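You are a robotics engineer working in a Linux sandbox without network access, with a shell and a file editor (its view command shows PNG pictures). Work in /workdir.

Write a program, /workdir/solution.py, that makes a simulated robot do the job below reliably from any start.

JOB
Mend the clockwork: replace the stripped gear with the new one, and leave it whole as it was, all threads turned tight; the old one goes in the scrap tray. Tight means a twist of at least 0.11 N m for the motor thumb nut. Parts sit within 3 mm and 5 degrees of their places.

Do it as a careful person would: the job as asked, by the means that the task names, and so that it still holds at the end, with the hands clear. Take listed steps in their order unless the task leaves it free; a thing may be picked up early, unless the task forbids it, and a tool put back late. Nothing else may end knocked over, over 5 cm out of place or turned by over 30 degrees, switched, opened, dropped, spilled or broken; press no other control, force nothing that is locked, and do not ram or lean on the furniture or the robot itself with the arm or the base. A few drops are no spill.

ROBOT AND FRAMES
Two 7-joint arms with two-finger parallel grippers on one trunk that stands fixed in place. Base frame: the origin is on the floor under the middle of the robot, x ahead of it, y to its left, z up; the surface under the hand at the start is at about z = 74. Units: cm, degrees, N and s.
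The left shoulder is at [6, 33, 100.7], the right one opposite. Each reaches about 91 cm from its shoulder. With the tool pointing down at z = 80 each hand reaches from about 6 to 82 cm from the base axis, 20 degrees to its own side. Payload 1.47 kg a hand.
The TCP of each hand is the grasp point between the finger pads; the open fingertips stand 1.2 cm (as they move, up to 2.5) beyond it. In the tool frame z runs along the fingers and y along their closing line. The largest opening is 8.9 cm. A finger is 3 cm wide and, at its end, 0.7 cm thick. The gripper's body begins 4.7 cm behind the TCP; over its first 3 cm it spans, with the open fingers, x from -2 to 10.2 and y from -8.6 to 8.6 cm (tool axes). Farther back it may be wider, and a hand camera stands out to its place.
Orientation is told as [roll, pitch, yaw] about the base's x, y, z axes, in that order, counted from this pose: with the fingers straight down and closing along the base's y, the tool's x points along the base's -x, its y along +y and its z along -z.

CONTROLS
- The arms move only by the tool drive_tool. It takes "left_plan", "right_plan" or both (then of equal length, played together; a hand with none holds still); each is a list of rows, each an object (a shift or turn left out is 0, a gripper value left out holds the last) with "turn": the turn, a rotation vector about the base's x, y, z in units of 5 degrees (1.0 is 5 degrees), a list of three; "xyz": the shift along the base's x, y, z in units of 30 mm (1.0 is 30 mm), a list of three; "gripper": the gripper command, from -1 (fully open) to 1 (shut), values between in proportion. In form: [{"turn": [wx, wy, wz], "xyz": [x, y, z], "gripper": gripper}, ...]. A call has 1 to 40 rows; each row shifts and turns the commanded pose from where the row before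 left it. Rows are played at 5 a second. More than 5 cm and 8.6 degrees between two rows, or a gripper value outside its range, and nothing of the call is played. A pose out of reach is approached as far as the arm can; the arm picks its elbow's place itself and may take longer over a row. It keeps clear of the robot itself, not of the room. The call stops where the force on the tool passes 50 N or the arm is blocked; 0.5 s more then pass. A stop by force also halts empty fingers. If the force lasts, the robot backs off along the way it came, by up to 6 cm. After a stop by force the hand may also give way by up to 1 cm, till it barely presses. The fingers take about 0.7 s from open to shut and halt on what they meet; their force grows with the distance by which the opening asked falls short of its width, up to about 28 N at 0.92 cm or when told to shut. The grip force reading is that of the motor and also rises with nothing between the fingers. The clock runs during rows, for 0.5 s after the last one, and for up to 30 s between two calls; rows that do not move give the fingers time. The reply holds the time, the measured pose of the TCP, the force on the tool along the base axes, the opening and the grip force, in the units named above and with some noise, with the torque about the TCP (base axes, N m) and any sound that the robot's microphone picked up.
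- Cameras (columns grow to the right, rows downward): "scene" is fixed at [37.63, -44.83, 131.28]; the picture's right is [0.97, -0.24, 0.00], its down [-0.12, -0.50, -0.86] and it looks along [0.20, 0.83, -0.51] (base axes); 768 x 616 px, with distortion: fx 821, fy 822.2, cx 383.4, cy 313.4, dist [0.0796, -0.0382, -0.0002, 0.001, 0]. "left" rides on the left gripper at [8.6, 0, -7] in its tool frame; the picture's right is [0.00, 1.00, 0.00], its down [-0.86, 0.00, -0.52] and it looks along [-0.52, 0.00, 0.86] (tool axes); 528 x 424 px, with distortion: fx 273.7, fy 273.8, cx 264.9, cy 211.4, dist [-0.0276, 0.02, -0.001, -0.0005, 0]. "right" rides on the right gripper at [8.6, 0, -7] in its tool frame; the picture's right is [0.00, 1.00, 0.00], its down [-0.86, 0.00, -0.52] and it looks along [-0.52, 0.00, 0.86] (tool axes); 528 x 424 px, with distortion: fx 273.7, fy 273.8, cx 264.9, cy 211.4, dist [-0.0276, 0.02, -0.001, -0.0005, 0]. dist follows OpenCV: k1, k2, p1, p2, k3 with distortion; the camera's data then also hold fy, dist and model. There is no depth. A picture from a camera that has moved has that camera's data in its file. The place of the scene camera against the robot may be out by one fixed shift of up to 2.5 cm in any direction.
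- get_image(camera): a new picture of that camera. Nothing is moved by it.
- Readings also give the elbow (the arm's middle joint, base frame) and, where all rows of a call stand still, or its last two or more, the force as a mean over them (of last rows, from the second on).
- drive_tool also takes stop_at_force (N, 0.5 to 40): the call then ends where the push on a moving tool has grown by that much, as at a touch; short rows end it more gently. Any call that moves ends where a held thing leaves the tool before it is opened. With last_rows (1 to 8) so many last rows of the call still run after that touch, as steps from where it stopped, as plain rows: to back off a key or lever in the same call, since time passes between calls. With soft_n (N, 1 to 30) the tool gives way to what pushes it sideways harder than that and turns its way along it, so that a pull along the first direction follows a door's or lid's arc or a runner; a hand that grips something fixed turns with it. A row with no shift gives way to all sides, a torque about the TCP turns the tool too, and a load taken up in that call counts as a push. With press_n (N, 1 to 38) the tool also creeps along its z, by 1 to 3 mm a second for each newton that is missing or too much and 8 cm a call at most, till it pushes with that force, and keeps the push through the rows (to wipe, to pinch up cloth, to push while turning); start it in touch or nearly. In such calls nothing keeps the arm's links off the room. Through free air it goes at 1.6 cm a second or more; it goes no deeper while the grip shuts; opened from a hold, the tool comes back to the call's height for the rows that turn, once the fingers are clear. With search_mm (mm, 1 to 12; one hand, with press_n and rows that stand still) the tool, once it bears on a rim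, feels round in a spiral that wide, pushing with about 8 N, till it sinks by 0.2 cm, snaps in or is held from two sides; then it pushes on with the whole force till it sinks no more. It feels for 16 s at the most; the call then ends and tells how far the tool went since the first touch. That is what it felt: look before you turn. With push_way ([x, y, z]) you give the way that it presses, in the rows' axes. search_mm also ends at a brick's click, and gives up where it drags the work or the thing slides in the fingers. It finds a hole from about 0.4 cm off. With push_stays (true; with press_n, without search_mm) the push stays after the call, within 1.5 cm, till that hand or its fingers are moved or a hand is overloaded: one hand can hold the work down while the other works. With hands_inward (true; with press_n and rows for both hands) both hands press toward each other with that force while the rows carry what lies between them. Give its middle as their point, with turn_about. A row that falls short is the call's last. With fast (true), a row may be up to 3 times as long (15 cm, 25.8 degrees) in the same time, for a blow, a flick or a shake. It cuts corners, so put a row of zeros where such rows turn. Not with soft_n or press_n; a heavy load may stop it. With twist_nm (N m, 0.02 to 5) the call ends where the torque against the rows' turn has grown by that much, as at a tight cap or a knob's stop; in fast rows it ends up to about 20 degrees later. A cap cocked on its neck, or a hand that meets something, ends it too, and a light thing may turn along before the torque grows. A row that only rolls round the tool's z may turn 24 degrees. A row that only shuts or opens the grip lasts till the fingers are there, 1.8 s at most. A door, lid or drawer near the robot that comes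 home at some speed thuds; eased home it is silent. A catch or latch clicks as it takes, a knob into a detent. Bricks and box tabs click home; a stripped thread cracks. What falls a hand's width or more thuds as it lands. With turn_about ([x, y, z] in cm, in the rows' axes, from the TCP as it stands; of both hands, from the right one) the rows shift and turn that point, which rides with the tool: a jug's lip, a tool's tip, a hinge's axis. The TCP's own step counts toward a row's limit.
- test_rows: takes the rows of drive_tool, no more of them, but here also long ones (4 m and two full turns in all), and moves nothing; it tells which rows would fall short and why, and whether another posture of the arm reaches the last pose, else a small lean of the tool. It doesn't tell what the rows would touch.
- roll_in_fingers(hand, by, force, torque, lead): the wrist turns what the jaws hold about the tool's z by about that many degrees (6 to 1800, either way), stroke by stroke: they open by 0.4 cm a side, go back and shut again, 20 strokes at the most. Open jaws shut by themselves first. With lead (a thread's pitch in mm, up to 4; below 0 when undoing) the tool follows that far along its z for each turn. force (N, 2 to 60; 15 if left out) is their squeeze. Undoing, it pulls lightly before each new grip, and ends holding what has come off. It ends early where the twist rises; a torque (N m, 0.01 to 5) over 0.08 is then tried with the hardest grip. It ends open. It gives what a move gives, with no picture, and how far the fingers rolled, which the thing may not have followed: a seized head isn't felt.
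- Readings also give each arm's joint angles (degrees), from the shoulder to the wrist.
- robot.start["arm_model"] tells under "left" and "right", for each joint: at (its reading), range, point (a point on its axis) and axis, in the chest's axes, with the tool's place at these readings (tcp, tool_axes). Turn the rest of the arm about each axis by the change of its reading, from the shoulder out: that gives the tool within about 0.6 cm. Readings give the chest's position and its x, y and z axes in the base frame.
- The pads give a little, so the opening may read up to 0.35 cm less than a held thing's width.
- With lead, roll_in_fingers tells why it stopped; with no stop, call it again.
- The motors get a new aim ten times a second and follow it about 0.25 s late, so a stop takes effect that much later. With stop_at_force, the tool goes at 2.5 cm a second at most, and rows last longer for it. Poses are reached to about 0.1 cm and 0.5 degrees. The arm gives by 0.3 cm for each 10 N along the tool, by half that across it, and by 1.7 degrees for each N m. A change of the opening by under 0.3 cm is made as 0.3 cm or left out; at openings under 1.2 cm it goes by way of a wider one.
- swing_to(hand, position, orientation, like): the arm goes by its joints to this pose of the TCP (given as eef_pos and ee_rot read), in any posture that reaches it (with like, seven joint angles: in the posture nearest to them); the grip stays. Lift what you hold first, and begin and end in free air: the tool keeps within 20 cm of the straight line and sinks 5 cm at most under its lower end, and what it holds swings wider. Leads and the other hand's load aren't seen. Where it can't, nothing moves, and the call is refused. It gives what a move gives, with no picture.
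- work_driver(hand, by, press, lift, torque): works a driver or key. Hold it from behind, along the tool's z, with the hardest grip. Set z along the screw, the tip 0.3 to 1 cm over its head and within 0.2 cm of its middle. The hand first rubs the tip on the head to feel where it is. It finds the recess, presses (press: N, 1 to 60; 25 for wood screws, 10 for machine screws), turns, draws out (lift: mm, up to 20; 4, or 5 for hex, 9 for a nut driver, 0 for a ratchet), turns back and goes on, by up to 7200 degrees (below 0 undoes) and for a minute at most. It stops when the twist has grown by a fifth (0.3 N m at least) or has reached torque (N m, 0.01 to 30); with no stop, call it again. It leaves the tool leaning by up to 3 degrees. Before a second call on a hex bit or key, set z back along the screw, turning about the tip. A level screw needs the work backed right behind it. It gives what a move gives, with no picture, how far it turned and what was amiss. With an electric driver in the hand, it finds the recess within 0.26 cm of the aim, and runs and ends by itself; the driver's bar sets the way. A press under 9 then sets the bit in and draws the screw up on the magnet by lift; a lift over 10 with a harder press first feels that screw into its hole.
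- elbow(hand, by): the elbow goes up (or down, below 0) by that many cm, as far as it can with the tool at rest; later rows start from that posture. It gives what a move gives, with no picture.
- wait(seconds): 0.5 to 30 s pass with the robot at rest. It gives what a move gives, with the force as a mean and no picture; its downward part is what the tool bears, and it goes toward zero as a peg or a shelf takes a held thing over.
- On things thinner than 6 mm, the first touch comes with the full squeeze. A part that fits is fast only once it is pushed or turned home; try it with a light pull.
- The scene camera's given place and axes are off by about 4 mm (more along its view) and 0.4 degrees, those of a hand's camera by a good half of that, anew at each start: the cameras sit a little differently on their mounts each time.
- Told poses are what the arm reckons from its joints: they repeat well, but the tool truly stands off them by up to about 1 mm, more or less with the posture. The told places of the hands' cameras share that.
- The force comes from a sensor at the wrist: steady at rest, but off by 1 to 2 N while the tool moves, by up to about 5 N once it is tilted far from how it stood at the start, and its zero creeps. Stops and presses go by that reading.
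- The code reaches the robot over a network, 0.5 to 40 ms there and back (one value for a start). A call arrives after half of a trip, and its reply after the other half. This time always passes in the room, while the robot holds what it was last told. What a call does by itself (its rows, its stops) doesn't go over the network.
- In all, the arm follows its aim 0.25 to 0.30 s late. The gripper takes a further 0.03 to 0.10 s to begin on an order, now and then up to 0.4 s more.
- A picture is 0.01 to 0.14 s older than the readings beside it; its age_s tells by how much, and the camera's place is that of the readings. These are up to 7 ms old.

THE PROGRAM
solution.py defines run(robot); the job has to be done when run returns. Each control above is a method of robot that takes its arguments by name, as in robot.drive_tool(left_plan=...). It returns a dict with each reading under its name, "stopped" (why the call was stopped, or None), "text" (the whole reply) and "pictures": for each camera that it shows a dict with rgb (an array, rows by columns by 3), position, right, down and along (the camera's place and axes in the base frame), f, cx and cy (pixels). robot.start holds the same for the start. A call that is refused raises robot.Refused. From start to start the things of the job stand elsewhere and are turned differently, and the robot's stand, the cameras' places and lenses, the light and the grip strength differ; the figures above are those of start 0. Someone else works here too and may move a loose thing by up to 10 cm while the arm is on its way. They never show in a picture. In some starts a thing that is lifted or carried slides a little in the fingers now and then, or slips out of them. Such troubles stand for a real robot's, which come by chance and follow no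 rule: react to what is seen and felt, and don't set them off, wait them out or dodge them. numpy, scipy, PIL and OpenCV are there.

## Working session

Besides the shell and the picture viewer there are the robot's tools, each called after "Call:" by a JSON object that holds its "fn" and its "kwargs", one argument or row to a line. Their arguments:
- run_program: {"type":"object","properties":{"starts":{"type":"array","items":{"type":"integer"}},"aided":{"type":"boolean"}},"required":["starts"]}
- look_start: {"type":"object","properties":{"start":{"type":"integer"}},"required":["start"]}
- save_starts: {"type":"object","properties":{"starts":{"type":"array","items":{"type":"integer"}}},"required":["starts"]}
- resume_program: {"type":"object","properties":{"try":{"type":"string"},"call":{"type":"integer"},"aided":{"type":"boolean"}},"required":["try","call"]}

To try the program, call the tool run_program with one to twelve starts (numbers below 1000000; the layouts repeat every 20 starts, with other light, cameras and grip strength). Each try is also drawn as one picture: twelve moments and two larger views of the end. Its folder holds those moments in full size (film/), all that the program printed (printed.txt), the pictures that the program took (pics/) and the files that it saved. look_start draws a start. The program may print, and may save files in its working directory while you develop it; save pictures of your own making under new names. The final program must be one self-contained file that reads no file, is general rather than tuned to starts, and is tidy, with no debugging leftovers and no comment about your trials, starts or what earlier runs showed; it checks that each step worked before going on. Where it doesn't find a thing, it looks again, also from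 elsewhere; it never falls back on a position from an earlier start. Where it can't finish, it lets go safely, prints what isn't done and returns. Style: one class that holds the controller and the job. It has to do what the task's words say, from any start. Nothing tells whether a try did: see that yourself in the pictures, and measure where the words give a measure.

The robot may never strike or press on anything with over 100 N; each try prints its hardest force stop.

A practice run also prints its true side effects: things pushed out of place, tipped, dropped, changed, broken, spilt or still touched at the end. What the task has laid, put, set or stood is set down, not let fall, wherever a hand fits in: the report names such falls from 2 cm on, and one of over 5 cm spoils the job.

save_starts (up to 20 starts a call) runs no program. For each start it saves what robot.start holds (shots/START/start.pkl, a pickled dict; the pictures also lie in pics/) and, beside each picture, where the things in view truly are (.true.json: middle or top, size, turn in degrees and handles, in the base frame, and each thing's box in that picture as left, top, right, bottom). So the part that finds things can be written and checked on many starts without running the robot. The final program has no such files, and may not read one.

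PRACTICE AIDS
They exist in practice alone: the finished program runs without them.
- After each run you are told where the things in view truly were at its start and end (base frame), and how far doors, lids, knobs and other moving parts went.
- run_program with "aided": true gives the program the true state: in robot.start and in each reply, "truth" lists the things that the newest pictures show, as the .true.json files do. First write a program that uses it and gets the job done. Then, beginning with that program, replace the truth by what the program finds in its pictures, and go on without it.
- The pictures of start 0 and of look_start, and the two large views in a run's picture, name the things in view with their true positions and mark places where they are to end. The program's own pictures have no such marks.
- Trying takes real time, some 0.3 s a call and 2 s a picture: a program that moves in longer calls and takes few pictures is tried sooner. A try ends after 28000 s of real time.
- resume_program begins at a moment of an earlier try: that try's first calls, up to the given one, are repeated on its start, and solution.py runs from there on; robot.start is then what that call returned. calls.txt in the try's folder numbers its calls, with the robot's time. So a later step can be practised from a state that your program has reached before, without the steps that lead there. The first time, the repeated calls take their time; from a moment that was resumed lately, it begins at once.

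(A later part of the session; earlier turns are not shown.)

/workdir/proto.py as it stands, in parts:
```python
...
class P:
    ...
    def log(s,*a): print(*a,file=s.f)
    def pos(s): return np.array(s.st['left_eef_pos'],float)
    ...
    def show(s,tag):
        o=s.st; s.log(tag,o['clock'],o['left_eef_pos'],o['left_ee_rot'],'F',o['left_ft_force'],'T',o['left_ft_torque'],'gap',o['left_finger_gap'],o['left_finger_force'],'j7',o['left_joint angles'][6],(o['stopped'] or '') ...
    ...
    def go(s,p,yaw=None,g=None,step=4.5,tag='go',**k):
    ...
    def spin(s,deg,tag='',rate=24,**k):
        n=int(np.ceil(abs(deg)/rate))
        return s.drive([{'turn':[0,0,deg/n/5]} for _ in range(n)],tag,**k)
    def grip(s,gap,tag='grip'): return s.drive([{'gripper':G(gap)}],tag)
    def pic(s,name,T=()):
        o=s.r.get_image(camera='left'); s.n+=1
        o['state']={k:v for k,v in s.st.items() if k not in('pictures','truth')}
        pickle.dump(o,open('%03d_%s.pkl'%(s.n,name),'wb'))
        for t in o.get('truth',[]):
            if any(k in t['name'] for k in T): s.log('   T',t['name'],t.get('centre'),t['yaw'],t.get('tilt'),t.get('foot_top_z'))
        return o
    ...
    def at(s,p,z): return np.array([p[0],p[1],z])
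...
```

Call:
{"fn": "resume_program", "kwargs": {
  "try": "runs/008_start2",
  "call": 338,
  "aided": true
}}

```text
start 2: the program ran to its end; ended at 432 s after 67 calls; force stops 0; side effects: motor nut1 is still touched; picture: runs/009_start2/film.png
truly, at the start (base frame, cm): red spring barrel middle [49.1, 19.2, 77.5], turned -90.0 degrees; steel double gear middle [45.3, 19.2, 78.5], turned -90.0 degrees; new gear middle [40.4, 39.2, 75.1], turned 39.0 degrees; green governor middle [45.3, 13.3, 79.0], turned -90.0 degrees; yellow motor cover middle [45.3, 16.6, 79.6], turned -90.0 degrees; motor winder middle [49.1, 19.2, 80.5], turned -90.0 degrees; motor thumb nut middle [45.3, 22.8, 80.8], turned -90.0 degrees; motor thumb nut middle [45.3, 10.4, 80.8], turned -90.0 degrees; stripped gear middle [45.3, 16.2, 78.8], turned -90.0 degrees; scrap tray top [31.8, 32.0, 74.4], turned -90.0 degrees; red wheelset middle [52.3, -10.9, 76.6], turned -90.0 degrees; boiler collar middle [43.3, -9.5, 74.4], turned -90.0 degrees; scrap tray middle [31.8, 32.0, 75.1], turned -90.0 degrees; motor base middle [45.3, 16.6, 77.7], turned -90.0 degrees; green boiler middle [35.8, -12.7, 76.3], turned -90.0 degrees; red wheelset middle [52.3, -16.5, 76.6], turned -90.0 degrees
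truly, at the end (base frame, cm): red spring barrel middle [49.1, 19.2, 77.5], turned -90.0 degrees; steel double gear middle [45.3, 19.2, 78.5], turned -90.0 degrees; new gear middle [45.3, 16.2, 78.8], turned 37.0 degrees; green governor middle [45.2, 13.3, 79.0], turned -92.0 degrees; yellow motor cover middle [45.3, 16.6, 79.6], turned -91.0 degrees; motor winder middle [49.1, 19.2, 80.5], turned -90.0 degrees; motor thumb nut middle [28.4, 11.6, 74.6], turned 109.0 degrees; motor thumb nut middle [45.2, 10.4, 81.2], turned 104.0 degrees; stripped gear middle [31.8, 32.1, 75.5], turned -90.0 degrees; scrap tray top [31.8, 32.0, 74.4], turned -90.0 degrees; motor base middle [45.3, 16.6, 77.7], turned -90.0 degrees; boiler collar middle [43.3, -9.5, 74.4], turned -90.0 degrees; red wheelset middle [52.3, -10.9, 76.6], turned -90.0 degrees; clockwork leaflet middle [68.9, 19.5, 87.3], turned -88.0 degrees; green boiler middle [35.8, -12.7, 76.3], turned -90.0 degrees; scrap tray middle [31.8, 32.0, 75.1], turned -90.0 degrees
```

```bash
cd /workdir; grep -vE "28.4, 11.6|^right|^left|^chest|^clock" runs/009_start2/log.txt | cut -c1-200 | awk '!(/T motor base/ && /45.3, 16.6, 77.7\] -90/)' | sed 's/gap.*j7 [-0-9.]*//'
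```

```text
begin 379.5 [45.25, 10.41, 83.37] [0.1, 0.1, -90.2] F [0.0, 0.1, 0.1] T [-0.04, -0.01, 0.03]   
press 380.3 [45.25, 10.41, 83.37] [0.1, 0.1, -90.2] F [0.0, 0.1, 0.0] T [-0.02, -0.01, 0.03]   
in0 383.4 [45.29, 10.47, 83.31] [-0.1, 0.1, 53.8] F [0.1, 0.5, -0.5] T [-0.02, -0.02, 0.01]   
   T motor thumb nut [45.3, 10.4, 81.2] -108.0 0 [80.5, 81.8]
in1 389.6 [45.26, 10.37, 83.27] [-0.1, 0.0, -92.3] F [-0.1, -0.1, -0.4] T [-0.01, -0.04, -0.02]  stopped in row 3 (left hand): the torque grew by the amount asked; the commanded 
   T motor thumb nut [45.2, 10.4, 81.2] -125.0 0 [80.5, 81.8]
stopped in row 3 (left hand): the torque grew by the amount asked; the commanded pose is now the measured one
regrip 397.5 [45.25, 10.41, 83.29] [0.0, 0.1, 15.4] F [-0.8, 0.3, 0.1] T [0.03, -0.12, -0.02]   
t0 398.2 [45.25, 10.41, 83.29] [0.0, 0.1, 12.3] F [-0.4, 0.4, -0.5] T [0.0, -0.05, 0.01]   
t1 399.0 [45.24, 10.41, 83.29] [0.0, -0.1, 9.6] F [-0.5, 0.7, -0.5] T [-0.06, -0.09, 0.02]   
t2 399.7 [45.24, 10.41, 83.29] [-0.1, -0.1, 6.6] F [0.1, 0.7, -0.5] T [-0.04, -0.03, -0.01]   
t3 400.5 [45.24, 10.42, 83.29] [-0.2, -0.2, 3.3] F [-0.4, 0.4, -0.3] T [-0.05, -0.11, 0.02]   
t4 401.2 [45.24, 10.42, 83.29] [-0.2, -0.2, 0.4] F [-0.6, 0.4, -0.3] T [-0.04, -0.1, 0.02]   
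   T motor thumb nut [45.3, 10.4, 81.2] -138.0 0 [80.5, 81.8]
t5 402.0 [45.24, 10.42, 83.29] [-0.3, -0.3, -2.5] F [-0.3, 0.3, -0.3] T [-0.04, -0.09, 0.02]   
t6 402.8 [45.23, 10.43, 83.29] [-0.4, -0.3, -5.5] F [-0.4, 0.3, -0.1] T [-0.03, -0.1, -0.01]   
t7 403.5 [45.23, 10.42, 83.28] [-0.2, -0.3, -8.5] F [-0.5, 0.2, -0.2] T [-0.01, -0.07, 0.01]   
t8 404.3 [45.23, 10.42, 83.28] [-0.2, -0.3, -11.4] F [-0.2, 0.5, -0.3] T [-0.07, -0.04, 0.01]   
t9 405.0 [45.24, 10.43, 83.28] [-0.2, -0.3, -14.5] F [-0.1, 0.0, -0.3] T [-0.01, -0.05, 0.01]   
   T motor thumb nut [45.3, 10.4, 81.2] -152.0 0 [80.5, 81.8]
t10 405.8 [45.24, 10.43, 83.28] [-0.2, -0.2, -17.5] F [-0.3, -0.4, -0.1] T [0.06, -0.08, 0.02]   
t11 406.6 [45.24, 10.43, 83.28] [-0.2, -0.2, -20.5] F [-0.1, 0.6, -0.3] T [-0.07, -0.03, 0.0]   
t12 407.3 [45.24, 10.43, 83.28] [-0.2, -0.2, -23.4] F [-0.1, 0.5, -0.5] T [-0.06, -0.05, 0.0]   
t13 408.1 [45.24, 10.43, 83.28] [-0.2, -0.2, -26.5] F [0.1, 0.2, -0.4] T [-0.04, -0.02, 0.01]   
t14 408.8 [45.24, 10.43, 83.28] [-0.2, -0.2, -29.7] F [0.1, 0.4, -0.6] T [-0.08, -0.05, 0.01]   
   T motor thumb nut [45.3, 10.4, 81.2] -167.0 0 [80.5, 81.8]
t15 409.6 [45.24, 10.43, 83.28] [-0.1, -0.2, -32.6] F [-0.6, 0.3, -0.3] T [-0.04, -0.09, 0.01]   
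t16 410.3 [45.25, 10.43, 83.28] [-0.1, -0.2, -35.5] F [0.1, 0.1, -0.1] T [-0.02, -0.02, 0.01]   
t17 411.1 [45.25, 10.43, 83.28] [-0.1, -0.1, -38.6] F [0.2, -0.4, -0.3] T [0.03, -0.02, 0.02]   
t18 411.9 [45.25, 10.43, 83.28] [-0.1, -0.1, -41.5] F [0.1, 0.1, -0.2] T [-0.02, -0.04, 0.0]   
t19 412.6 [45.25, 10.43, 83.27] [-0.1, -0.1, -44.5] F [0.0, 0.3, -0.2] T [-0.05, -0.04, 0.01]   
   T motor thumb nut [45.3, 10.4, 81.2] 179.0 0 [80.5, 81.8]
t20 413.4 [45.25, 10.43, 83.27] [-0.1, -0.1, -47.6] F [0.2, -0.2, -0.3] T [0.01, -0.03, 0.01]   
t21 414.1 [45.25, 10.43, 83.27] [-0.1, -0.1, -50.6] F [0.0, 0.4, -0.1] T [-0.05, -0.05, 0.01]   
t22 414.9 [45.25, 10.43, 83.27] [-0.1, -0.1, -53.6] F [-0.2, 0.4, -0.7] T [-0.05, -0.05, 0.02]   
t23 415.6 [45.25, 10.43, 83.27] [-0.1, -0.1, -56.6] F [-0.5, 0.6, -0.7] T [-0.06, -0.08, 0.02]   
t24 416.4 [45.25, 10.43, 83.27] [-0.1, -0.1, -59.7] F [-0.7, 0.3, -0.6] T [-0.01, -0.08, 0.02]   
   T motor thumb nut [45.3, 10.4, 81.2] 164.0 0 [80.5, 81.8]
t25 417.2 [45.25, 10.43, 83.27] [-0.1, -0.1, -62.4] F [-0.3, 0.1, -0.6] T [0.0, -0.05, 0.02]   
t26 417.9 [45.26, 10.43, 83.27] [-0.1, -0.1, -65.8] F [-0.1, -0.5, -0.4] T [0.06, -0.04, 0.02]   
t27 418.7 [45.26, 10.43, 83.27] [-0.1, -0.1, -68.5] F [0.0, 0.1, -0.1] T [0.0, -0.03, 0.01]   
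t28 419.4 [45.26, 10.43, 83.27] [-0.1, -0.1, -71.6] F [-0.1, 0.2, -0.1] T [-0.03, -0.03, 0.02]   
t29 420.2 [45.26, 10.43, 83.27] [0.0, -0.1, -74.3] F [-0.4, -0.1, -0.3] T [0.01, -0.09, 0.0]   
   T motor thumb nut [45.3, 10.4, 81.2] 149.0 0 [80.5, 81.8]
t30 420.9 [45.26, 10.43, 83.27] [0.0, -0.1, -77.7] F [0.0, -0.3, 0.0] T [0.02, -0.07, 0.01]   
t31 421.7 [45.26, 10.43, 83.27] [0.0, -0.1, -80.6] F [-0.6, 0.5, -0.2] T [-0.06, -0.06, 0.02]   
t32 422.5 [45.25, 10.43, 83.27] [0.1, -0.1, -83.5] F [2.8, -0.2, -0.7] T [0.03, -0.06, 0.01]   
t33 423.2 [45.26, 10.43, 83.26] [0.0, -0.1, -86.7] F [0.5, 0.0, -0.2] T [-0.03, -0.02, 0.01]   
t34 424.0 [45.26, 10.43, 83.26] [0.0, -0.1, -89.4] F [-0.1, 0.1, -0.2] T [-0.04, -0.08, 0.01]   
   T motor thumb nut [45.3, 10.4, 81.2] 134.0 0 [80.5, 81.8]
t35 424.7 [45.26, 10.43, 83.26] [0.0, -0.1, -92.5] F [0.1, 0.1, -0.6] T [-0.03, -0.01, 0.01]   
t36 425.5 [45.26, 10.43, 83.26] [0.0, -0.1, -95.5] F [-0.3, -0.2, -0.2] T [0.02, -0.06, 0.01]   
t37 426.2 [45.25, 10.43, 83.26] [0.0, -0.1, -98.5] F [-0.1, -0.3, -0.5] T [0.03, -0.04, 0.01]   
t38 427.0 [45.26, 10.43, 83.26] [0.0, -0.1, -101.4] F [0.0, -0.1, -0.6] T [0.01, -0.02, 0.01]   
t39 427.8 [45.26, 10.43, 83.26] [0.0, -0.1, -104.5] F [-0.3, -0.2, -0.3] T [0.0, -0.05, 0.03]   
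   T motor thumb nut [45.2, 10.4, 81.2] 119.0 0 [80.5, 81.8]
t40 428.5 [45.26, 10.43, 83.26] [0.0, -0.1, -107.6] F [-0.1, 0.0, -0.4] T [-0.01, -0.06, 0.02]   
t41 429.3 [45.26, 10.43, 83.26] [0.0, -0.1, -110.3] F [0.0, -0.1, -0.3] T [0.02, -0.04, 0.0]   
t42 430.0 [45.26, 10.43, 83.26] [0.0, -0.1, -113.4] F [-0.3, 0.0, -0.2] T [-0.02, -0.06, 0.01]   
t43 430.8 [45.25, 10.42, 83.26] [0.0, 0.0, -116.6] F [0.7, 0.0, -0.1] T [-0.02, 0.04, 0.01]   
t44 431.6 [45.25, 10.42, 83.26] [0.0, 0.0, -119.5] F [0.1, 0.1, -0.2] T [-0.01, -0.05, 0.01]   
   T motor thumb nut [45.2, 10.4, 81.2] 104.0 0 [80.5, 81.8]
```

```bash
cd /workdir; ls; cat proto.py; cat kin.py; cat ortho.py; cat solution.py | head -80; nproc; free -g
```

```text
ex1.py
ex2.py
ex3.py
ex4.py
ex5.py
kin.py
lib.py
mont.py
ortho.py
pics
proto.py
runs
shots
solution.py
start0
v
import numpy as np, cv2, pickle, sys
from scipy.spatial.transform import Rotation as Rot
def G(gap): return float(np.clip(1-2*gap/8.9,-1,1))
class P:
    def __init__(s,robot):
        s.r=robot; s.st=robot.start; s.n=0; s.h='left'
        s.f=open('log.txt','w',buffering=1)
        s.cmd=s.pos(); s.R=s.rot(); s.yaw=float(s.st['left_ee_rot'][2])
        if s.yaw>20: s.yaw-=360
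    def log(s,*a): print(*a,file=s.f)
    def pos(s): return np.array(s.st['left_eef_pos'],float)
    def rot(s): return Rot.from_euler('xyz',s.st['left_ee_rot'],degrees=True)
    def show(s,tag):
        o=s.st; s.log(tag,o['clock'],o['left_eef_pos'],o['left_ee_rot'],'F',o['left_ft_force'],'T',o['left_ft_torque'],'gap',o['left_finger_gap'],o['left_finger_force'],'j7',o['left_joint angles'][6],(o['stopped'] or '')[:110],{k:v for k,v in o.items() if 'sound' in k or 'heard' in k or 'rolled' in k or 'strokes' in k} or '')
    def drive(s,rows,tag='',**k):
        s.st=s.r.drive_tool(left_plan=rows,**k)
        for r in rows:
            s.cmd=s.cmd+3*np.array(r.get('xyz',[0,0,0])); w=5*np.array(r.get('turn',[0,0,0]))
            s.R=Rot.from_rotvec(w,degrees=True)*s.R; s.yaw+=w[2]
        if s.st['stopped']: s.sync()
        elif np.linalg.norm(s.st['left_ft_force'])<1.5: s.cmd+=0.3*(s.pos()-s.cmd)
        if tag: s.show(tag)
        return s.st
    def sync(s):
        s.cmd=s.pos(); s.R=s.rot(); y=s.st['left_ee_rot'][2]; s.yaw=y+360*round((s.yaw-y)/360)
    def go(s,p,yaw=None,g=None,step=4.5,tag='go',**k):
        if yaw is None: yaw=s.yaw
        if abs(yaw-s.yaw)>100: s.spin(yaw-s.yaw)
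        d=np.array(p,float)-s.cmd
        w=(Rot.from_euler('z',yaw,degrees=True)*s.R.inv()).as_rotvec(degrees=True)
        n=int(max(1,np.ceil(np.linalg.norm(d)/step),np.ceil(np.linalg.norm(w)/8.4)))
        rows=[{'xyz':list(d/n/3),'turn':list(w/n/5)} for _ in range(n)]
        if g is not None:
            for r in rows: r['gripper']=G(g)
        return s.drive(rows,tag,**k)
    def spin(s,deg,tag='',rate=24,**k):
        n=int(np.ceil(abs(deg)/rate))
        return s.drive([{'turn':[0,0,deg/n/5]} for _ in range(n)],tag,**k)
    def grip(s,gap,tag='grip'): return s.drive([{'gripper':G(gap)}],tag)
    def pic(s,name,T=()):
        o=s.r.get_image(camera='left'); s.n+=1
        o['state']={k:v for k,v in s.st.items() if k not in('pictures','truth')}
        pickle.dump(o,open('%03d_%s.pkl'%(s.n,name),'wb'))
        for t in o.get('truth',[]):
            if any(k in t['name'] for k in T): s.log('   T',t['name'],t.get('centre'),t['yaw'],t.get('tilt'),t.get('foot_top_z'))
        return o
    def true(s,o,name,near):
        c=[np.array(t['centre']) for t in o['truth'] if t['name']==name and 'centre' in t]
        return min(c,key=lambda v:np.linalg.norm(v[:2]-near[:2]))
    def at(s,p,z): return np.array([p[0],p[1],z])
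    def unscrew(s,p):
        s.go(s.at(p,86),-90,g=2.8); s.pic('overnut')
        s.go(s.at(p,86),-290); s.pic('overnut2')
        z=82.9
        for i in range(14):
            s.go(s.at(p,z),-290,tag=''); s.grip(0,''); s.spin(216,'undo%d'%i); z+=0.048
            if i>=9:
                s.go(s.at(p,z+0.15),tag='pull')
                if s.st['left_ft_force'][2]>-2.5:
                    s.go(s.at(p,z+0.5),step=0.1,tag='pull2',stop_at_force=5)
                    if not s.st['stopped']: break
                s.go(s.at(p,z),tag='')
            s.grip(2.6,''); s.spin(-216)
        s.go(s.at(p,85.5),-90,step=1); s.pic('held_nut',['nut'])
    def put(s,p,z,gap,name):
        s.go(s.at(p,s.cmd[2])); s.go(s.at(p,z+0.8)); s.pic('low_'+name,[name])
        s.go(s.at(p,z-0.3),step=0.1,stop_at_force=3,tag='setdown'); s.grip(gap); s.pic('set_'+name,[name])
        s.go(s.at(p,z+3)); s.pic('above_'+name,[name]); s.go(s.at(p,86))
    def take(s,p,z,gap,name,lift=3.8,step=0.5):
        s.go(s.at(p,86),-90,g=gap); s.pic('high_'+name,[name]); s.go(s.at(p,z+2.5)); s.pic('over_'+name,[name])
        s.go(s.at(p,z),step=0.6); s.pic('round_'+name); s.grip(0); s.pic('grip_'+name,[name])
        s.go(s.at(p,z+1),step=0.25,stop_at_force=8,tag='lift'); s.go(s.at(p,z+lift),step=step,tag='lift'); s.pic('held_'+name,[name,'base'])
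        s.go(s.at(p,max(86,z+lift)))
    def fit(s,p,z,up,name):
        s.go(s.at(p,86)); s.go(s.at(p,z+up)); s.pic('aim_'+name,[name,'base'])
        for dz in np.arange(up-0.4,-0.21,-0.4):
            s.go(s.at(p,z+dz),step=0.1,stop_at_force=5,tag='fit')
            if s.st['stopped']: break
        s.pic('fit_'+name,[name,'base'])
    def run(s):
        r=s.r
        m=[np.array(t['centre'])+[0,0.4,0] for t in r.start['truth'] if t['name']=='stripped gear'][0]; m[2]=0
        d=np.array([32,-28,105])-np.array(r.start['right_eef_pos']); n=int(np.ceil(np.linalg.norm(d)/4.5))
        r.drive_tool(right_plan=[{'xyz':list(d/n/3)}]*n)
        seen=[]
        s.go(m+[-8,12,102],-60); seen+=s.pic('survey')['truth']
        s.go(m+[-10,-12,102],-90); seen+=s.pic('survey')['truth']
        s.go(m+[0,12,100],-90); seen+=s.pic('survey')['truth']
        gear=[np.array(t['centre']) for t in seen+r.start['truth'] if t['name']=='new gear'][0]
        tray=[np.array(t.get('top',t.get('centre'))) for t in seen+r.start['truth'] if t['name']=='scrap tray'][0]
        for yaw,off in ((-90,[0,-4,89]),(-150,[-2,-2,89]),(-210,[-2,2,89]),(-270,[0,4,89]),(-330,[3,2,89]),(-90,[0,-1,86])):
            s.go(m+off,yaw); s.pic('calib')
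        A,Bn=m+[0,-6.2,0],m+[0,6.2,0]
        pa,pb,pg,pc=m+[-17,-10,0],m+[-17,-5,0],m+[-17,0,0],m+[-11.5,-3,0]
        s.unscrew(A); s.put(pa,76.85,3,'nut')
        s.unscrew(Bn); s.put(pb,76.85,3,'nut')
        C=m+[0,-1.2,0]; V=m+[0,-3.3,0]; S=m+[0,-0.4,0]
        s.take(C,81.75,5,'cover'); s.put(pc,76.65,5,'cover')
        s.go(m+[0,-4,89]); s.pic('open'); s.go(m+[-3,0,86],-50); s.pic('open')
        s.take(V,81.5,3.8,'governor'); s.put(pg,77.3,3.8,'governor')
        s.take(S,81.4,2.6,'stripped',lift=4.2); s.put(tray,78.1,2.6,'stripped')
        s.go(m+[0,-4,89]); s.pic('bare'); s.go(m+[-3,0,86],-50); s.pic('bare')
        s.go(s.at(gear,88),-90); gear=s.true(s.pic('gear'),'new gear',gear)
        s.take(gear,77.7,2.8,'new gear'); s.fit(S,81.4,3.2,'new gear'); s.grip(2.6); s.pic('free',['new gear']); s.go(s.at(S,86))
        s.take(pg,77.3,3.8,'governor'); s.fit(V,81.5,2.8,'governor'); s.grip(3.8); s.pic('free',['governor']); s.go(s.at(V,86))
        s.take(pc,76.65,5,'cover'); s.fit(C,81.75,2.8,'cover'); s.grip(5); s.pic('free',['cover']); s.go(s.at(C,86))
        s.take(pa,76.8,3,'nut'); s.fit(A,82.9,1.8,'nut')
def run(robot):
    p=P(robot); p.run()
import numpy as np
from scipy.spatial.transform import Rotation as Rot
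class Kin:
    def __init__(s,start,h):
        m=start['arm_model'][h]; c=np.array(start['chest position'])
        s.q0=np.array(m['at']); s.P=np.array(m['point'])+c; s.A=np.array(m['axis']); s.tcp=np.array(m['tcp'])+c; s.R=np.array(m['tool_axes']).T; s.rng=np.array(m['range'])
    def fk(s,q):
        R=np.eye(3); t=np.zeros(3); P=[];A=[]
        for i in range(7):
            p=R@s.P[i]+t; a=R@s.A[i]; P.append(p); A.append(a)
            Q=Rot.from_rotvec(a/np.linalg.norm(a)*np.radians(q[i]-s.q0[i])).as_matrix()
            R=Q@R; t=Q@(t-p)+p
        return R@s.tcp+t,R@s.R,np.array(P),np.array(A)
import numpy as np,cv2,pickle
def proj(p,X):
    R=np.array([p['right'],p['down'],p['along']],float)
    c=(X-np.array(p['position']))@R.T
    z=np.maximum(c[...,2],1e-3); x=c[...,0]/z; y=c[...,1]/z
    k1,k2,p1,p2,k3=p['dist']; r=x*x+y*y; d=1+k1*r+k2*r*r+k3*r**3
    u=p['cx']+p['f']*(x*d+2*p1*x*y+p2*(r+2*x*x)); v=p['cy']+p['fy']*(y*d+p1*(r+2*y*y)+2*p2*x*y)
    bad=(c[...,2]<1)|(r>2.5)
    return np.where(bad,-10,u),np.where(bad,-10,v)
def ortho(p,z,x0,x1,y0,y1,res):
    xs=np.arange(x1,x0,-res); ys=np.arange(y1,y0,-res)
    X=np.stack(np.broadcast_arrays(xs[:,None],ys[None,:],z),-1).astype(float)
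    u,v=proj(p,X)
    return cv2.remap(np.ascontiguousarray(p['rgb']),u.astype('f4'),v.astype('f4'),cv2.INTER_LINEAR)
import numpy as np, cv2, pickle, sys
from scipy.spatial.transform import Rotation as Rot
def G(gap): return float(np.clip(1-2*gap/8.9,-1,1))
class P:
    def __init__(s,robot):
        s.r=robot; s.st=robot.start; s.n=0; s.h='left'
        s.f=open('log.txt','w',buffering=1)
        s.cmd=s.pos(); s.R=s.rot(); s.yaw=float(s.st['left_ee_rot'][2])
        if s.yaw>20: s.yaw-=360
    def log(s,*a): print(*a,file=s.f)
    def pos(s): return np.array(s.st['left_eef_pos'],float)
    def rot(s): return Rot.from_euler('xyz',s.st['left_ee_rot'],degrees=True)
    def show(s,tag):
        o=s.st; s.log(tag,o['clock'],o['left_eef_pos'],o['left_ee_rot'],'F',o['left_ft_force'],'T',o['left_ft_torque'],'gap',o['left_finger_gap'],o['left_finger_force'],'j7',o['left_joint angles'][6],(o['stopped'] or '')[:110],{k:v for k,v in o.items() if 'sound' in k or 'heard' in k or 'rolled' in k or 'strokes' in k} or '')
    def drive(s,rows,tag='',**k):
        s.st=s.r.drive_tool(left_plan=rows,**k)
        for r in rows:
            s.cmd=s.cmd+3*np.array(r.get('xyz',[0,0,0])); w=5*np.array(r.get('turn',[0,0,0]))
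            s.R=Rot.from_rotvec(w,degrees=True)*s.R; s.yaw+=w[2]
        if s.st['stopped']: s.sync()
        elif np.linalg.norm(s.st['left_ft_force'])<1.5: s.cmd+=0.3*(s.pos()-s.cmd)
        if tag: s.show(tag)
        return s.st
    def sync(s):
        s.cmd=s.pos(); s.R=s.rot(); y=s.st['left_ee_rot'][2]; s.yaw=y+360*round((s.yaw-y)/360)
    def go(s,p,yaw=None,g=None,step=4.5,tag='go',**k):
        if yaw is None: yaw=s.yaw
        if abs(yaw-s.yaw)>100: s.spin(yaw-s.yaw)
        d=np.array(p,float)-s.cmd
        w=(Rot.from_euler('z',yaw,degrees=True)*s.R.inv()).as_rotvec(degrees=True)
        n=int(max(1,np.ceil(np.linalg.norm(d)/step),np.ceil(np.linalg.norm(w)/8.4)))
        rows=[{'xyz':list(d/n/3),'turn':list(w/n/5)} for _ in range(n)]
        if g is not None:
            for r in rows: r['gripper']=G(g)
        return s.drive(rows,tag,**k)
    def spin(s,deg,tag='',rate=24,**k):
        n=int(np.ceil(abs(deg)/rate))
        return s.drive([{'turn':[0,0,deg/n/5]} for _ in range(n)],tag,**k)
    def grip(s,gap,tag='grip'): return s.drive([{'gripper':G(gap)}],tag)
    def pic(s,name,T=()):
        o=s.r.get_image(camera='left'); s.n+=1
        o['state']={k:v for k,v in s.st.items() if k not in('pictures','truth')}
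        pickle.dump(o,open('%03d_%s.pkl'%(s.n,name),'wb'))
        for t in o.get('truth',[]):
            if any(k in t['name'] for k in T): s.log('   T',t['name'],t.get('centre'),t['yaw'],t.get('tilt'),t.get('foot_top_z'))
        return o
    def true(s,o,name,near):
        c=[np.array(t['centre']) for t in o['truth'] if t['name']==name and 'centre' in t]
        return min(c,key=lambda v:np.linalg.norm(v[:2]-near[:2]))
    def at(s,p,z): return np.array([p[0],p[1],z])
    def unscrew(s,p):
        s.go(s.at(p,86),-90,g=2.8); s.pic('overnut')
        s.go(s.at(p,86),-290); s.pic('overnut2')
        z=82.9
        for i in range(14):
            s.go(s.at(p,z),-290,tag=''); s.grip(0,''); s.spin(216,'undo%d'%i); z+=0.048
            if i>=9:
                s.go(s.at(p,z+0.15),tag='pull')
                if s.st['left_ft_force'][2]>-2.5:
                    s.go(s.at(p,z+0.5),step=0.1,tag='pull2',stop_at_force=5)
                    if not s.st['stopped']: break
                s.go(s.at(p,z),tag='')
            s.grip(2.6,''); s.spin(-216)
        s.go(s.at(p,85.5),-90,step=1); s.pic('held_nut',['nut'])
    def put(s,p,z,gap,name):
        s.go(s.at(p,s.cmd[2])); s.go(s.at(p,z+0.8)); s.pic('low_'+name,[name])
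        s.go(s.at(p,z-0.3),step=0.1,stop_at_force=3,tag='setdown'); s.grip(gap); s.pic('set_'+name,[name])
        s.go(s.at(p,z+3)); s.pic('above_'+name,[name]); s.go(s.at(p,86))
    def take(s,p,z,gap,name,lift=3.8,step=0.5):
        s.go(s.at(p,86),-90,g=gap); s.pic('high_'+name,[name]); s.go(s.at(p,z+2.5)); s.pic('over_'+name,[name])
        s.go(s.at(p,z),step=0.6); s.pic('round_'+name); s.grip(0); s.pic('grip_'+name,[name])
        s.go(s.at(p,z+1),step=0.25,stop_at_force=8,tag='lift'); s.go(s.at(p,z+lift),step=step,tag='lift'); s.pic('held_'+name,[name,'base'])
        s.go(s.at(p,max(86,z+lift)))
    def fit(s,p,z,up,name):
        s.go(s.at(p,86)); s.go(s.at(p,z+up)); s.pic('aim_'+name,[name,'base'])
        for dz in np.arange(up-0.4,-0.21,-0.4):
            s.go(s.at(p,z+dz),step=0.1,stop_at_force=5,tag='fit')
            if s.st['stopped']: break
        s.pic('fit_'+name,[name,'base'])
    def run(s):
2
               total        used        free      shared  buff/cache   available
Mem:               3           0           3           0           0           3
Swap:              0           0           0
```

```bash
cd /workdir; ls runs; ls runs/008_start2 | head -120; tail -60 runs/008_start2/calls.txt
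```

```text
002_start1
003_start1
004_start1
005_start1
006_start0
006_start2
006_start4
007_start4
008_start0
008_start1
008_start16
008_start2
008_start4
008_start9
009_start2
001_survey.pkl
002_survey.pkl
003_survey.pkl
004_calib.pkl
005_calib.pkl
006_calib.pkl
007_calib.pkl
008_calib.pkl
009_calib.pkl
010_overnut.pkl
011_overnut2.pkl
012_held_nut.pkl
013_low_nut.pkl
014_set_nut.pkl
015_above_nut.pkl
016_overnut.pkl
017_overnut2.pkl
018_held_nut.pkl
019_low_nut.pkl
020_set_nut.pkl
021_above_nut.pkl
022_high_cover.pkl
023_over_cover.pkl
024_round_cover.pkl
025_grip_cover.pkl
026_held_cover.pkl
027_low_cover.pkl
028_set_cover.pkl
029_above_cover.pkl
030_open.pkl
031_open.pkl
032_high_governor.pkl
033_over_governor.pkl
034_round_governor.pkl
035_grip_governor.pkl
036_held_governor.pkl
037_low_governor.pkl
038_set_governor.pkl
039_above_governor.pkl
040_high_stripped.pkl
041_over_stripped.pkl
042_round_stripped.pkl
043_grip_stripped.pkl
044_held_stripped.pkl
045_low_stripped.pkl
046_set_stripped.pkl
047_above_stripped.pkl
048_bare.pkl
049_bare.pkl
050_gear.pkl
051_high_new gear.pkl
052_over_new gear.pkl
053_round_new gear.pkl
054_grip_new gear.pkl
055_held_new gear.pkl
056_aim_new gear.pkl
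057_fit_new gear.pkl
058_free.pkl
059_high_governor.pkl
060_over_governor.pkl
061_round_governor.pkl
062_grip_governor.pkl
063_held_governor.pkl
064_aim_governor.pkl
065_fit_governor.pkl
066_free.pkl
067_high_cover.pkl
068_over_cover.pkl
069_round_cover.pkl
070_grip_cover.pkl
071_held_cover.pkl
072_aim_cover.pkl
073_fit_cover.pkl
074_free.pkl
075_high_nut.pkl
076_over_nut.pkl
077_round_nut.pkl
078_grip_nut.pkl
079_held_nut.pkl
080_aim_nut.pkl
081_fit_nut.pkl
calls.txt
film
film.png
log.txt
pics
printed.txt
solution.py
279 323.0 s drive_tool
280 323.8 s drive_tool
281 323.8 s get_image
282 325.3 s drive_tool
283 326.9 s drive_tool
284 328.4 s drive_tool
285 329.8 s drive_tool
286 331.1 s drive_tool
287 332.7 s drive_tool
288 334.3 s drive_tool
289 334.3 s get_image
290 335.2 s drive_tool
291 335.2 s get_image
292 337.0 s drive_tool
293 338.1 s drive_tool
294 338.1 s get_image
295 339.1 s drive_tool
296 339.1 s get_image
297 340.7 s drive_tool
298 340.7 s get_image
299 341.9 s drive_tool
300 341.9 s get_image
301 343.2 s drive_tool
302 345.0 s drive_tool
303 345.0 s get_image
304 345.9 s drive_tool
305 347.9 s drive_tool
306 348.7 s drive_tool
307 348.7 s get_image
308 350.0 s drive_tool
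309 351.4 s drive_tool
310 352.7 s drive_tool
311 354.3 s drive_tool
312 355.6 s drive_tool
313 357.2 s drive_tool
314 358.7 s drive_tool
315 358.7 s get_image
316 359.7 s drive_tool
317 359.7 s get_image
318 360.4 s drive_tool
319 362.8 s drive_tool
320 362.8 s get_image
321 364.6 s drive_tool
322 364.6 s get_image
323 366.1 s drive_tool
324 366.1 s get_image
325 367.1 s drive_tool
326 367.1 s get_image
327 368.7 s drive_tool
328 370.4 s drive_tool
329 370.4 s get_image
330 371.4 s drive_tool
331 372.8 s drive_tool
332 373.5 s drive_tool
333 373.5 s get_image
334 374.9 s drive_tool
335 376.4 s drive_tool
336 377.8 s drive_tool
337 379.5 s drive_tool
338 379.5 s get_image
```

```bash
cd /workdir; sed -n 80,200p solution.py; cat runs/009_start2/log.txt | tail -40; cat runs/009_start2/calls.txt | tail -30
```

```text
    def run(s):
        r=s.r
        m=[np.array(t['centre'])+[0,0.4,0] for t in r.start['truth'] if t['name']=='stripped gear'][0]; m[2]=0
        d=np.array([32,-28,105])-np.array(r.start['right_eef_pos']); n=int(np.ceil(np.linalg.norm(d)/4.5))
        r.drive_tool(right_plan=[{'xyz':list(d/n/3)}]*n)
        seen=[]
        s.go(m+[-8,12,102],-60); seen+=s.pic('survey')['truth']
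        s.go(m+[-10,-12,102],-90); seen+=s.pic('survey')['truth']
        s.go(m+[0,12,100],-90); seen+=s.pic('survey')['truth']
        gear=[np.array(t['centre']) for t in seen+r.start['truth'] if t['name']=='new gear'][0]
        tray=[np.array(t.get('top',t.get('centre'))) for t in seen+r.start['truth'] if t['name']=='scrap tray'][0]
        for yaw,off in ((-90,[0,-4,89]),(-150,[-2,-2,89]),(-210,[-2,2,89]),(-270,[0,4,89]),(-330,[3,2,89]),(-90,[0,-1,86])):
            s.go(m+off,yaw); s.pic('calib')
        A,Bn=m+[0,-6.2,0],m+[0,6.2,0]
        pa,pb,pg,pc=m+[-17,-10,0],m+[-17,-5,0],m+[-17,0,0],m+[-11.5,-3,0]
        s.unscrew(A); s.put(pa,76.85,3,'nut')
        s.unscrew(Bn); s.put(pb,76.85,3,'nut')
        C=m+[0,-1.2,0]; V=m+[0,-3.3,0]; S=m+[0,-0.4,0]
        s.take(C,81.75,5,'cover'); s.put(pc,76.65,5,'cover')
        s.go(m+[0,-4,89]); s.pic('open'); s.go(m+[-3,0,86],-50); s.pic('open')
        s.take(V,81.5,3.8,'governor'); s.put(pg,77.3,3.8,'governor')
        s.take(S,81.4,2.6,'stripped',lift=4.2); s.put(tray,78.1,2.6,'stripped')
        s.go(m+[0,-4,89]); s.pic('bare'); s.go(m+[-3,0,86],-50); s.pic('bare')
        s.go(s.at(gear,88),-90); gear=s.true(s.pic('gear'),'new gear',gear)
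        s.take(gear,77.7,2.8,'new gear'); s.fit(S,81.4,3.2,'new gear'); s.grip(2.6); s.pic('free',['new gear']); s.go(s.at(S,86))
        s.take(pg,77.3,3.8,'governor'); s.fit(V,81.5,2.8,'governor'); s.grip(3.8); s.pic('free',['governor']); s.go(s.at(V,86))
        s.take(pc,76.65,5,'cover'); s.fit(C,81.75,2.8,'cover'); s.grip(5); s.pic('free',['cover']); s.go(s.at(C,86))
        s.take(pa,76.8,3,'nut'); s.fit(A,82.9,1.8,'nut')

def run(robot):
    s=P(robot); s.yaw=-90; T=['nut','base']
    p=s.pos()
    s.show('begin')
    z=p[2]-0.05
    s.go(s.at(p,z),tag='press')
    for i in range(14):
        s.spin(-216,'in%d'%i,twist_nm=0.06)
        stop=s.st['stopped']; s.pic('in',T)
        if stop: s.log(s.st['text']); break
        z-=0.048
        s.grip(2.6,''); s.go(s.at(p,z),-75,tag=''); s.grip(0,'')
    s.grip(2.6,''); s.go(s.at(p,z),-75,tag=''); s.grip(0,'regrip')
    for i in range(45):
        s.spin(-3,'t%d'%i); 
        if i%5==4: s.pic('t',T)
        if 'heard' in s.st or s.st['stopped']: s.log(s.st['text'])
t20 413.4 [45.25, 10.43, 83.27] [-0.1, -0.1, -47.6] F [0.2, -0.2, -0.3] T [0.01, -0.03, 0.01] gap 1.84 28.0 j7 112.5  
t21 414.1 [45.25, 10.43, 83.27] [-0.1, -0.1, -50.6] F [0.0, 0.4, -0.1] T [-0.05, -0.05, 0.01] gap 1.84 28.2 j7 109.6  
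t22 414.9 [45.25, 10.43, 83.27] [-0.1, -0.1, -53.6] F [-0.2, 0.4, -0.7] T [-0.05, -0.05, 0.02] gap 1.84 28.1 j7 106.5  
t23 415.6 [45.25, 10.43, 83.27] [-0.1, -0.1, -56.6] F [-0.5, 0.6, -0.7] T [-0.06, -0.08, 0.02] gap 1.84 27.9 j7 103.7  
t24 416.4 [45.25, 10.43, 83.27] [-0.1, -0.1, -59.7] F [-0.7, 0.3, -0.6] T [-0.01, -0.08, 0.02] gap 1.84 27.9 j7 100.6  
   T motor thumb nut [28.4, 11.6, 74.6] 109.0 0 [74.0, 75.3]
   T motor thumb nut [45.3, 10.4, 81.2] 164.0 0 [80.5, 81.8]
   T motor base [45.3, 16.6, 77.7] -90.0 0 [74.0, 81.4]
t25 417.2 [45.25, 10.43, 83.27] [-0.1, -0.1, -62.4] F [-0.3, 0.1, -0.6] T [0.0, -0.05, 0.02] gap 1.84 27.4 j7 98.0  
t26 417.9 [45.26, 10.43, 83.27] [-0.1, -0.1, -65.8] F [-0.1, -0.5, -0.4] T [0.06, -0.04, 0.02] gap 1.84 27.8 j7 94.5  
t27 418.7 [45.26, 10.43, 83.27] [-0.1, -0.1, -68.5] F [0.0, 0.1, -0.1] T [0.0, -0.03, 0.01] gap 1.84 27.9 j7 91.8  
t28 419.4 [45.26, 10.43, 83.27] [-0.1, -0.1, -71.6] F [-0.1, 0.2, -0.1] T [-0.03, -0.03, 0.02] gap 1.84 27.8 j7 88.7  
t29 420.2 [45.26, 10.43, 83.27] [0.0, -0.1, -74.3] F [-0.4, -0.1, -0.3] T [0.01, -0.09, 0.0] gap 1.84 27.6 j7 86.0  
   T motor thumb nut [28.4, 11.6, 74.6] 109.0 0 [74.0, 75.3]
   T motor thumb nut [45.3, 10.4, 81.2] 149.0 0 [80.5, 81.8]
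   T motor base [45.3, 16.6, 77.7] -90.0 0 [74.0, 81.4]
t30 420.9 [45.26, 10.43, 83.27] [0.0, -0.1, -77.7] F [0.0, -0.3, 0.0] T [0.02, -0.07, 0.01] gap 1.84 28.1 j7 82.7  
t31 421.7 [45.26, 10.43, 83.27] [0.0, -0.1, -80.6] F [-0.6, 0.5, -0.2] T [-0.06, -0.06, 0.02] gap 1.84 27.6 j7 79.8  
t32 422.5 [45.25, 10.43, 83.27] [0.1, -0.1, -83.5] F [2.8, -0.2, -0.7] T [0.03, -0.06, 0.01] gap 1.84 28.0 j7 76.9  
t33 423.2 [45.26, 10.43, 83.26] [0.0, -0.1, -86.7] F [0.5, 0.0, -0.2] T [-0.03, -0.02, 0.01] gap 1.84 27.4 j7 73.8  
t34 424.0 [45.26, 10.43, 83.26] [0.0, -0.1, -89.4] F [-0.1, 0.1, -0.2] T [-0.04, -0.08, 0.01] gap 1.84 27.8 j7 71.1  
   T motor thumb nut [28.4, 11.6, 74.6] 109.0 0 [74.0, 75.3]
   T motor thumb nut [45.3, 10.4, 81.2] 134.0 0 [80.5, 81.8]
   T motor base [45.3, 16.6, 77.7] -90.0 0 [74.0, 81.4]
t35 424.7 [45.26, 10.43, 83.26] [0.0, -0.1, -92.5] F [0.1, 0.1, -0.6] T [-0.03, -0.01, 0.01] gap 1.84 27.7 j7 68.0  
t36 425.5 [45.26, 10.43, 83.26] [0.0, -0.1, -95.5] F [-0.3, -0.2, -0.2] T [0.02, -0.06, 0.01] gap 1.84 27.9 j7 65.0  
t37 426.2 [45.25, 10.43, 83.26] [0.0, -0.1, -98.5] F [-0.1, -0.3, -0.5] T [0.03, -0.04, 0.01] gap 1.84 27.5 j7 62.1  
t38 427.0 [45.26, 10.43, 83.26] [0.0, -0.1, -101.4] F [0.0, -0.1, -0.6] T [0.01, -0.02, 0.01] gap 1.84 27.5 j7 59.2  
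t39 427.8 [45.26, 10.43, 83.26] [0.0, -0.1, -104.5] F [-0.3, -0.2, -0.3] T [0.0, -0.05, 0.03] gap 1.84 27.5 j7 56.1  
   T motor thumb nut [28.4, 11.6, 74.6] 109.0 0 [74.0, 75.3]
   T motor thumb nut [45.2, 10.4, 81.2] 119.0 0 [80.5, 81.8]
   T motor base [45.3, 16.6, 77.7] -90.0 0 [74.0, 81.4]
t40 428.5 [45.26, 10.43, 83.26] [0.0, -0.1, -107.6] F [-0.1, 0.0, -0.4] T [-0.01, -0.06, 0.02] gap 1.84 27.7 j7 53.0  
t41 429.3 [45.26, 10.43, 83.26] [0.0, -0.1, -110.3] F [0.0, -0.1, -0.3] T [0.02, -0.04, 0.0] gap 1.84 28.2 j7 50.4  
t42 430.0 [45.26, 10.43, 83.26] [0.0, -0.1, -113.4] F [-0.3, 0.0, -0.2] T [-0.02, -0.06, 0.01] gap 1.84 28.1 j7 47.2  
t43 430.8 [45.25, 10.42, 83.26] [0.0, 0.0, -116.6] F [0.7, 0.0, -0.1] T [-0.02, 0.04, 0.01] gap 1.84 27.7 j7 44.1  
t44 431.6 [45.25, 10.42, 83.26] [0.0, 0.0, -119.5] F [0.1, 0.1, -0.2] T [-0.01, -0.05, 0.01] gap 1.84 28.0 j7 41.3  
   T motor thumb nut [28.4, 11.6, 74.6] 109.0 0 [74.0, 75.3]
   T motor thumb nut [45.2, 10.4, 81.2] 104.0 0 [80.5, 81.8]
   T motor base [45.3, 16.6, 77.7] -90.0 0 [74.0, 81.4]
376 413.4 s drive_tool
377 414.1 s drive_tool
378 414.9 s drive_tool
379 415.6 s drive_tool
380 416.4 s drive_tool
381 416.4 s get_image
382 417.2 s drive_tool
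383 417.9 s drive_tool
384 418.7 s drive_tool
385 419.4 s drive_tool
386 420.2 s drive_tool
387 420.2 s get_image
388 420.9 s drive_tool
389 421.7 s drive_tool
390 422.5 s drive_tool
391 423.2 s drive_tool
392 424.0 s drive_tool
393 424.0 s get_image
394 424.7 s drive_tool
395 425.5 s drive_tool
396 426.2 s drive_tool
397 427.0 s drive_tool
398 427.8 s drive_tool
399 427.8 s get_image
400 428.5 s drive_tool
401 429.3 s drive_tool
402 430.0 s drive_tool
403 430.8 s drive_tool
404 431.6 s drive_tool
405 431.6 s get_image
```

```bash
cd /workdir; python3 - <<'E'
src=open('proto.py').read()
src=src[:src.rindex('def run(robot)')]
src+='''
def run(robot):
    s=P(robot); s.yaw=-90; T=['nut','base']
    p=s.pos()
    s.show('begin')
    z=p[2]-0.05
    s.go(s.at(p,z),tag='press')
    for i in range(9):
        s.spin(-216,'in%d'%i)
        z-=0.048
        s.grip(2.6,''); s.go(s.at(p,z),-75,tag=''); s.grip(0,'')
    s.pic('in',T)
    done=False
    for k in range(4):
        for i in range(18):
            s.spin(-12,'t%d'%i)
            if s.st['left_ft_torque'][2]>0.05: done=True; break
        s.pic('t',T)
        if done: break
        z-=0.048
        s.grip(2.6,''); s.go(s.at(p,z),-75,tag=''); s.grip(0,'')
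    for i in range(40):
        s.spin(-2,'u%d'%i)
        if i%4==3: s.pic('u',T)
        if 'heard' in s.st or s.st['stopped']: s.log(s.st['text'])
'''
open('solution.py','w').write(src)
E
```

```text
(no output)
```

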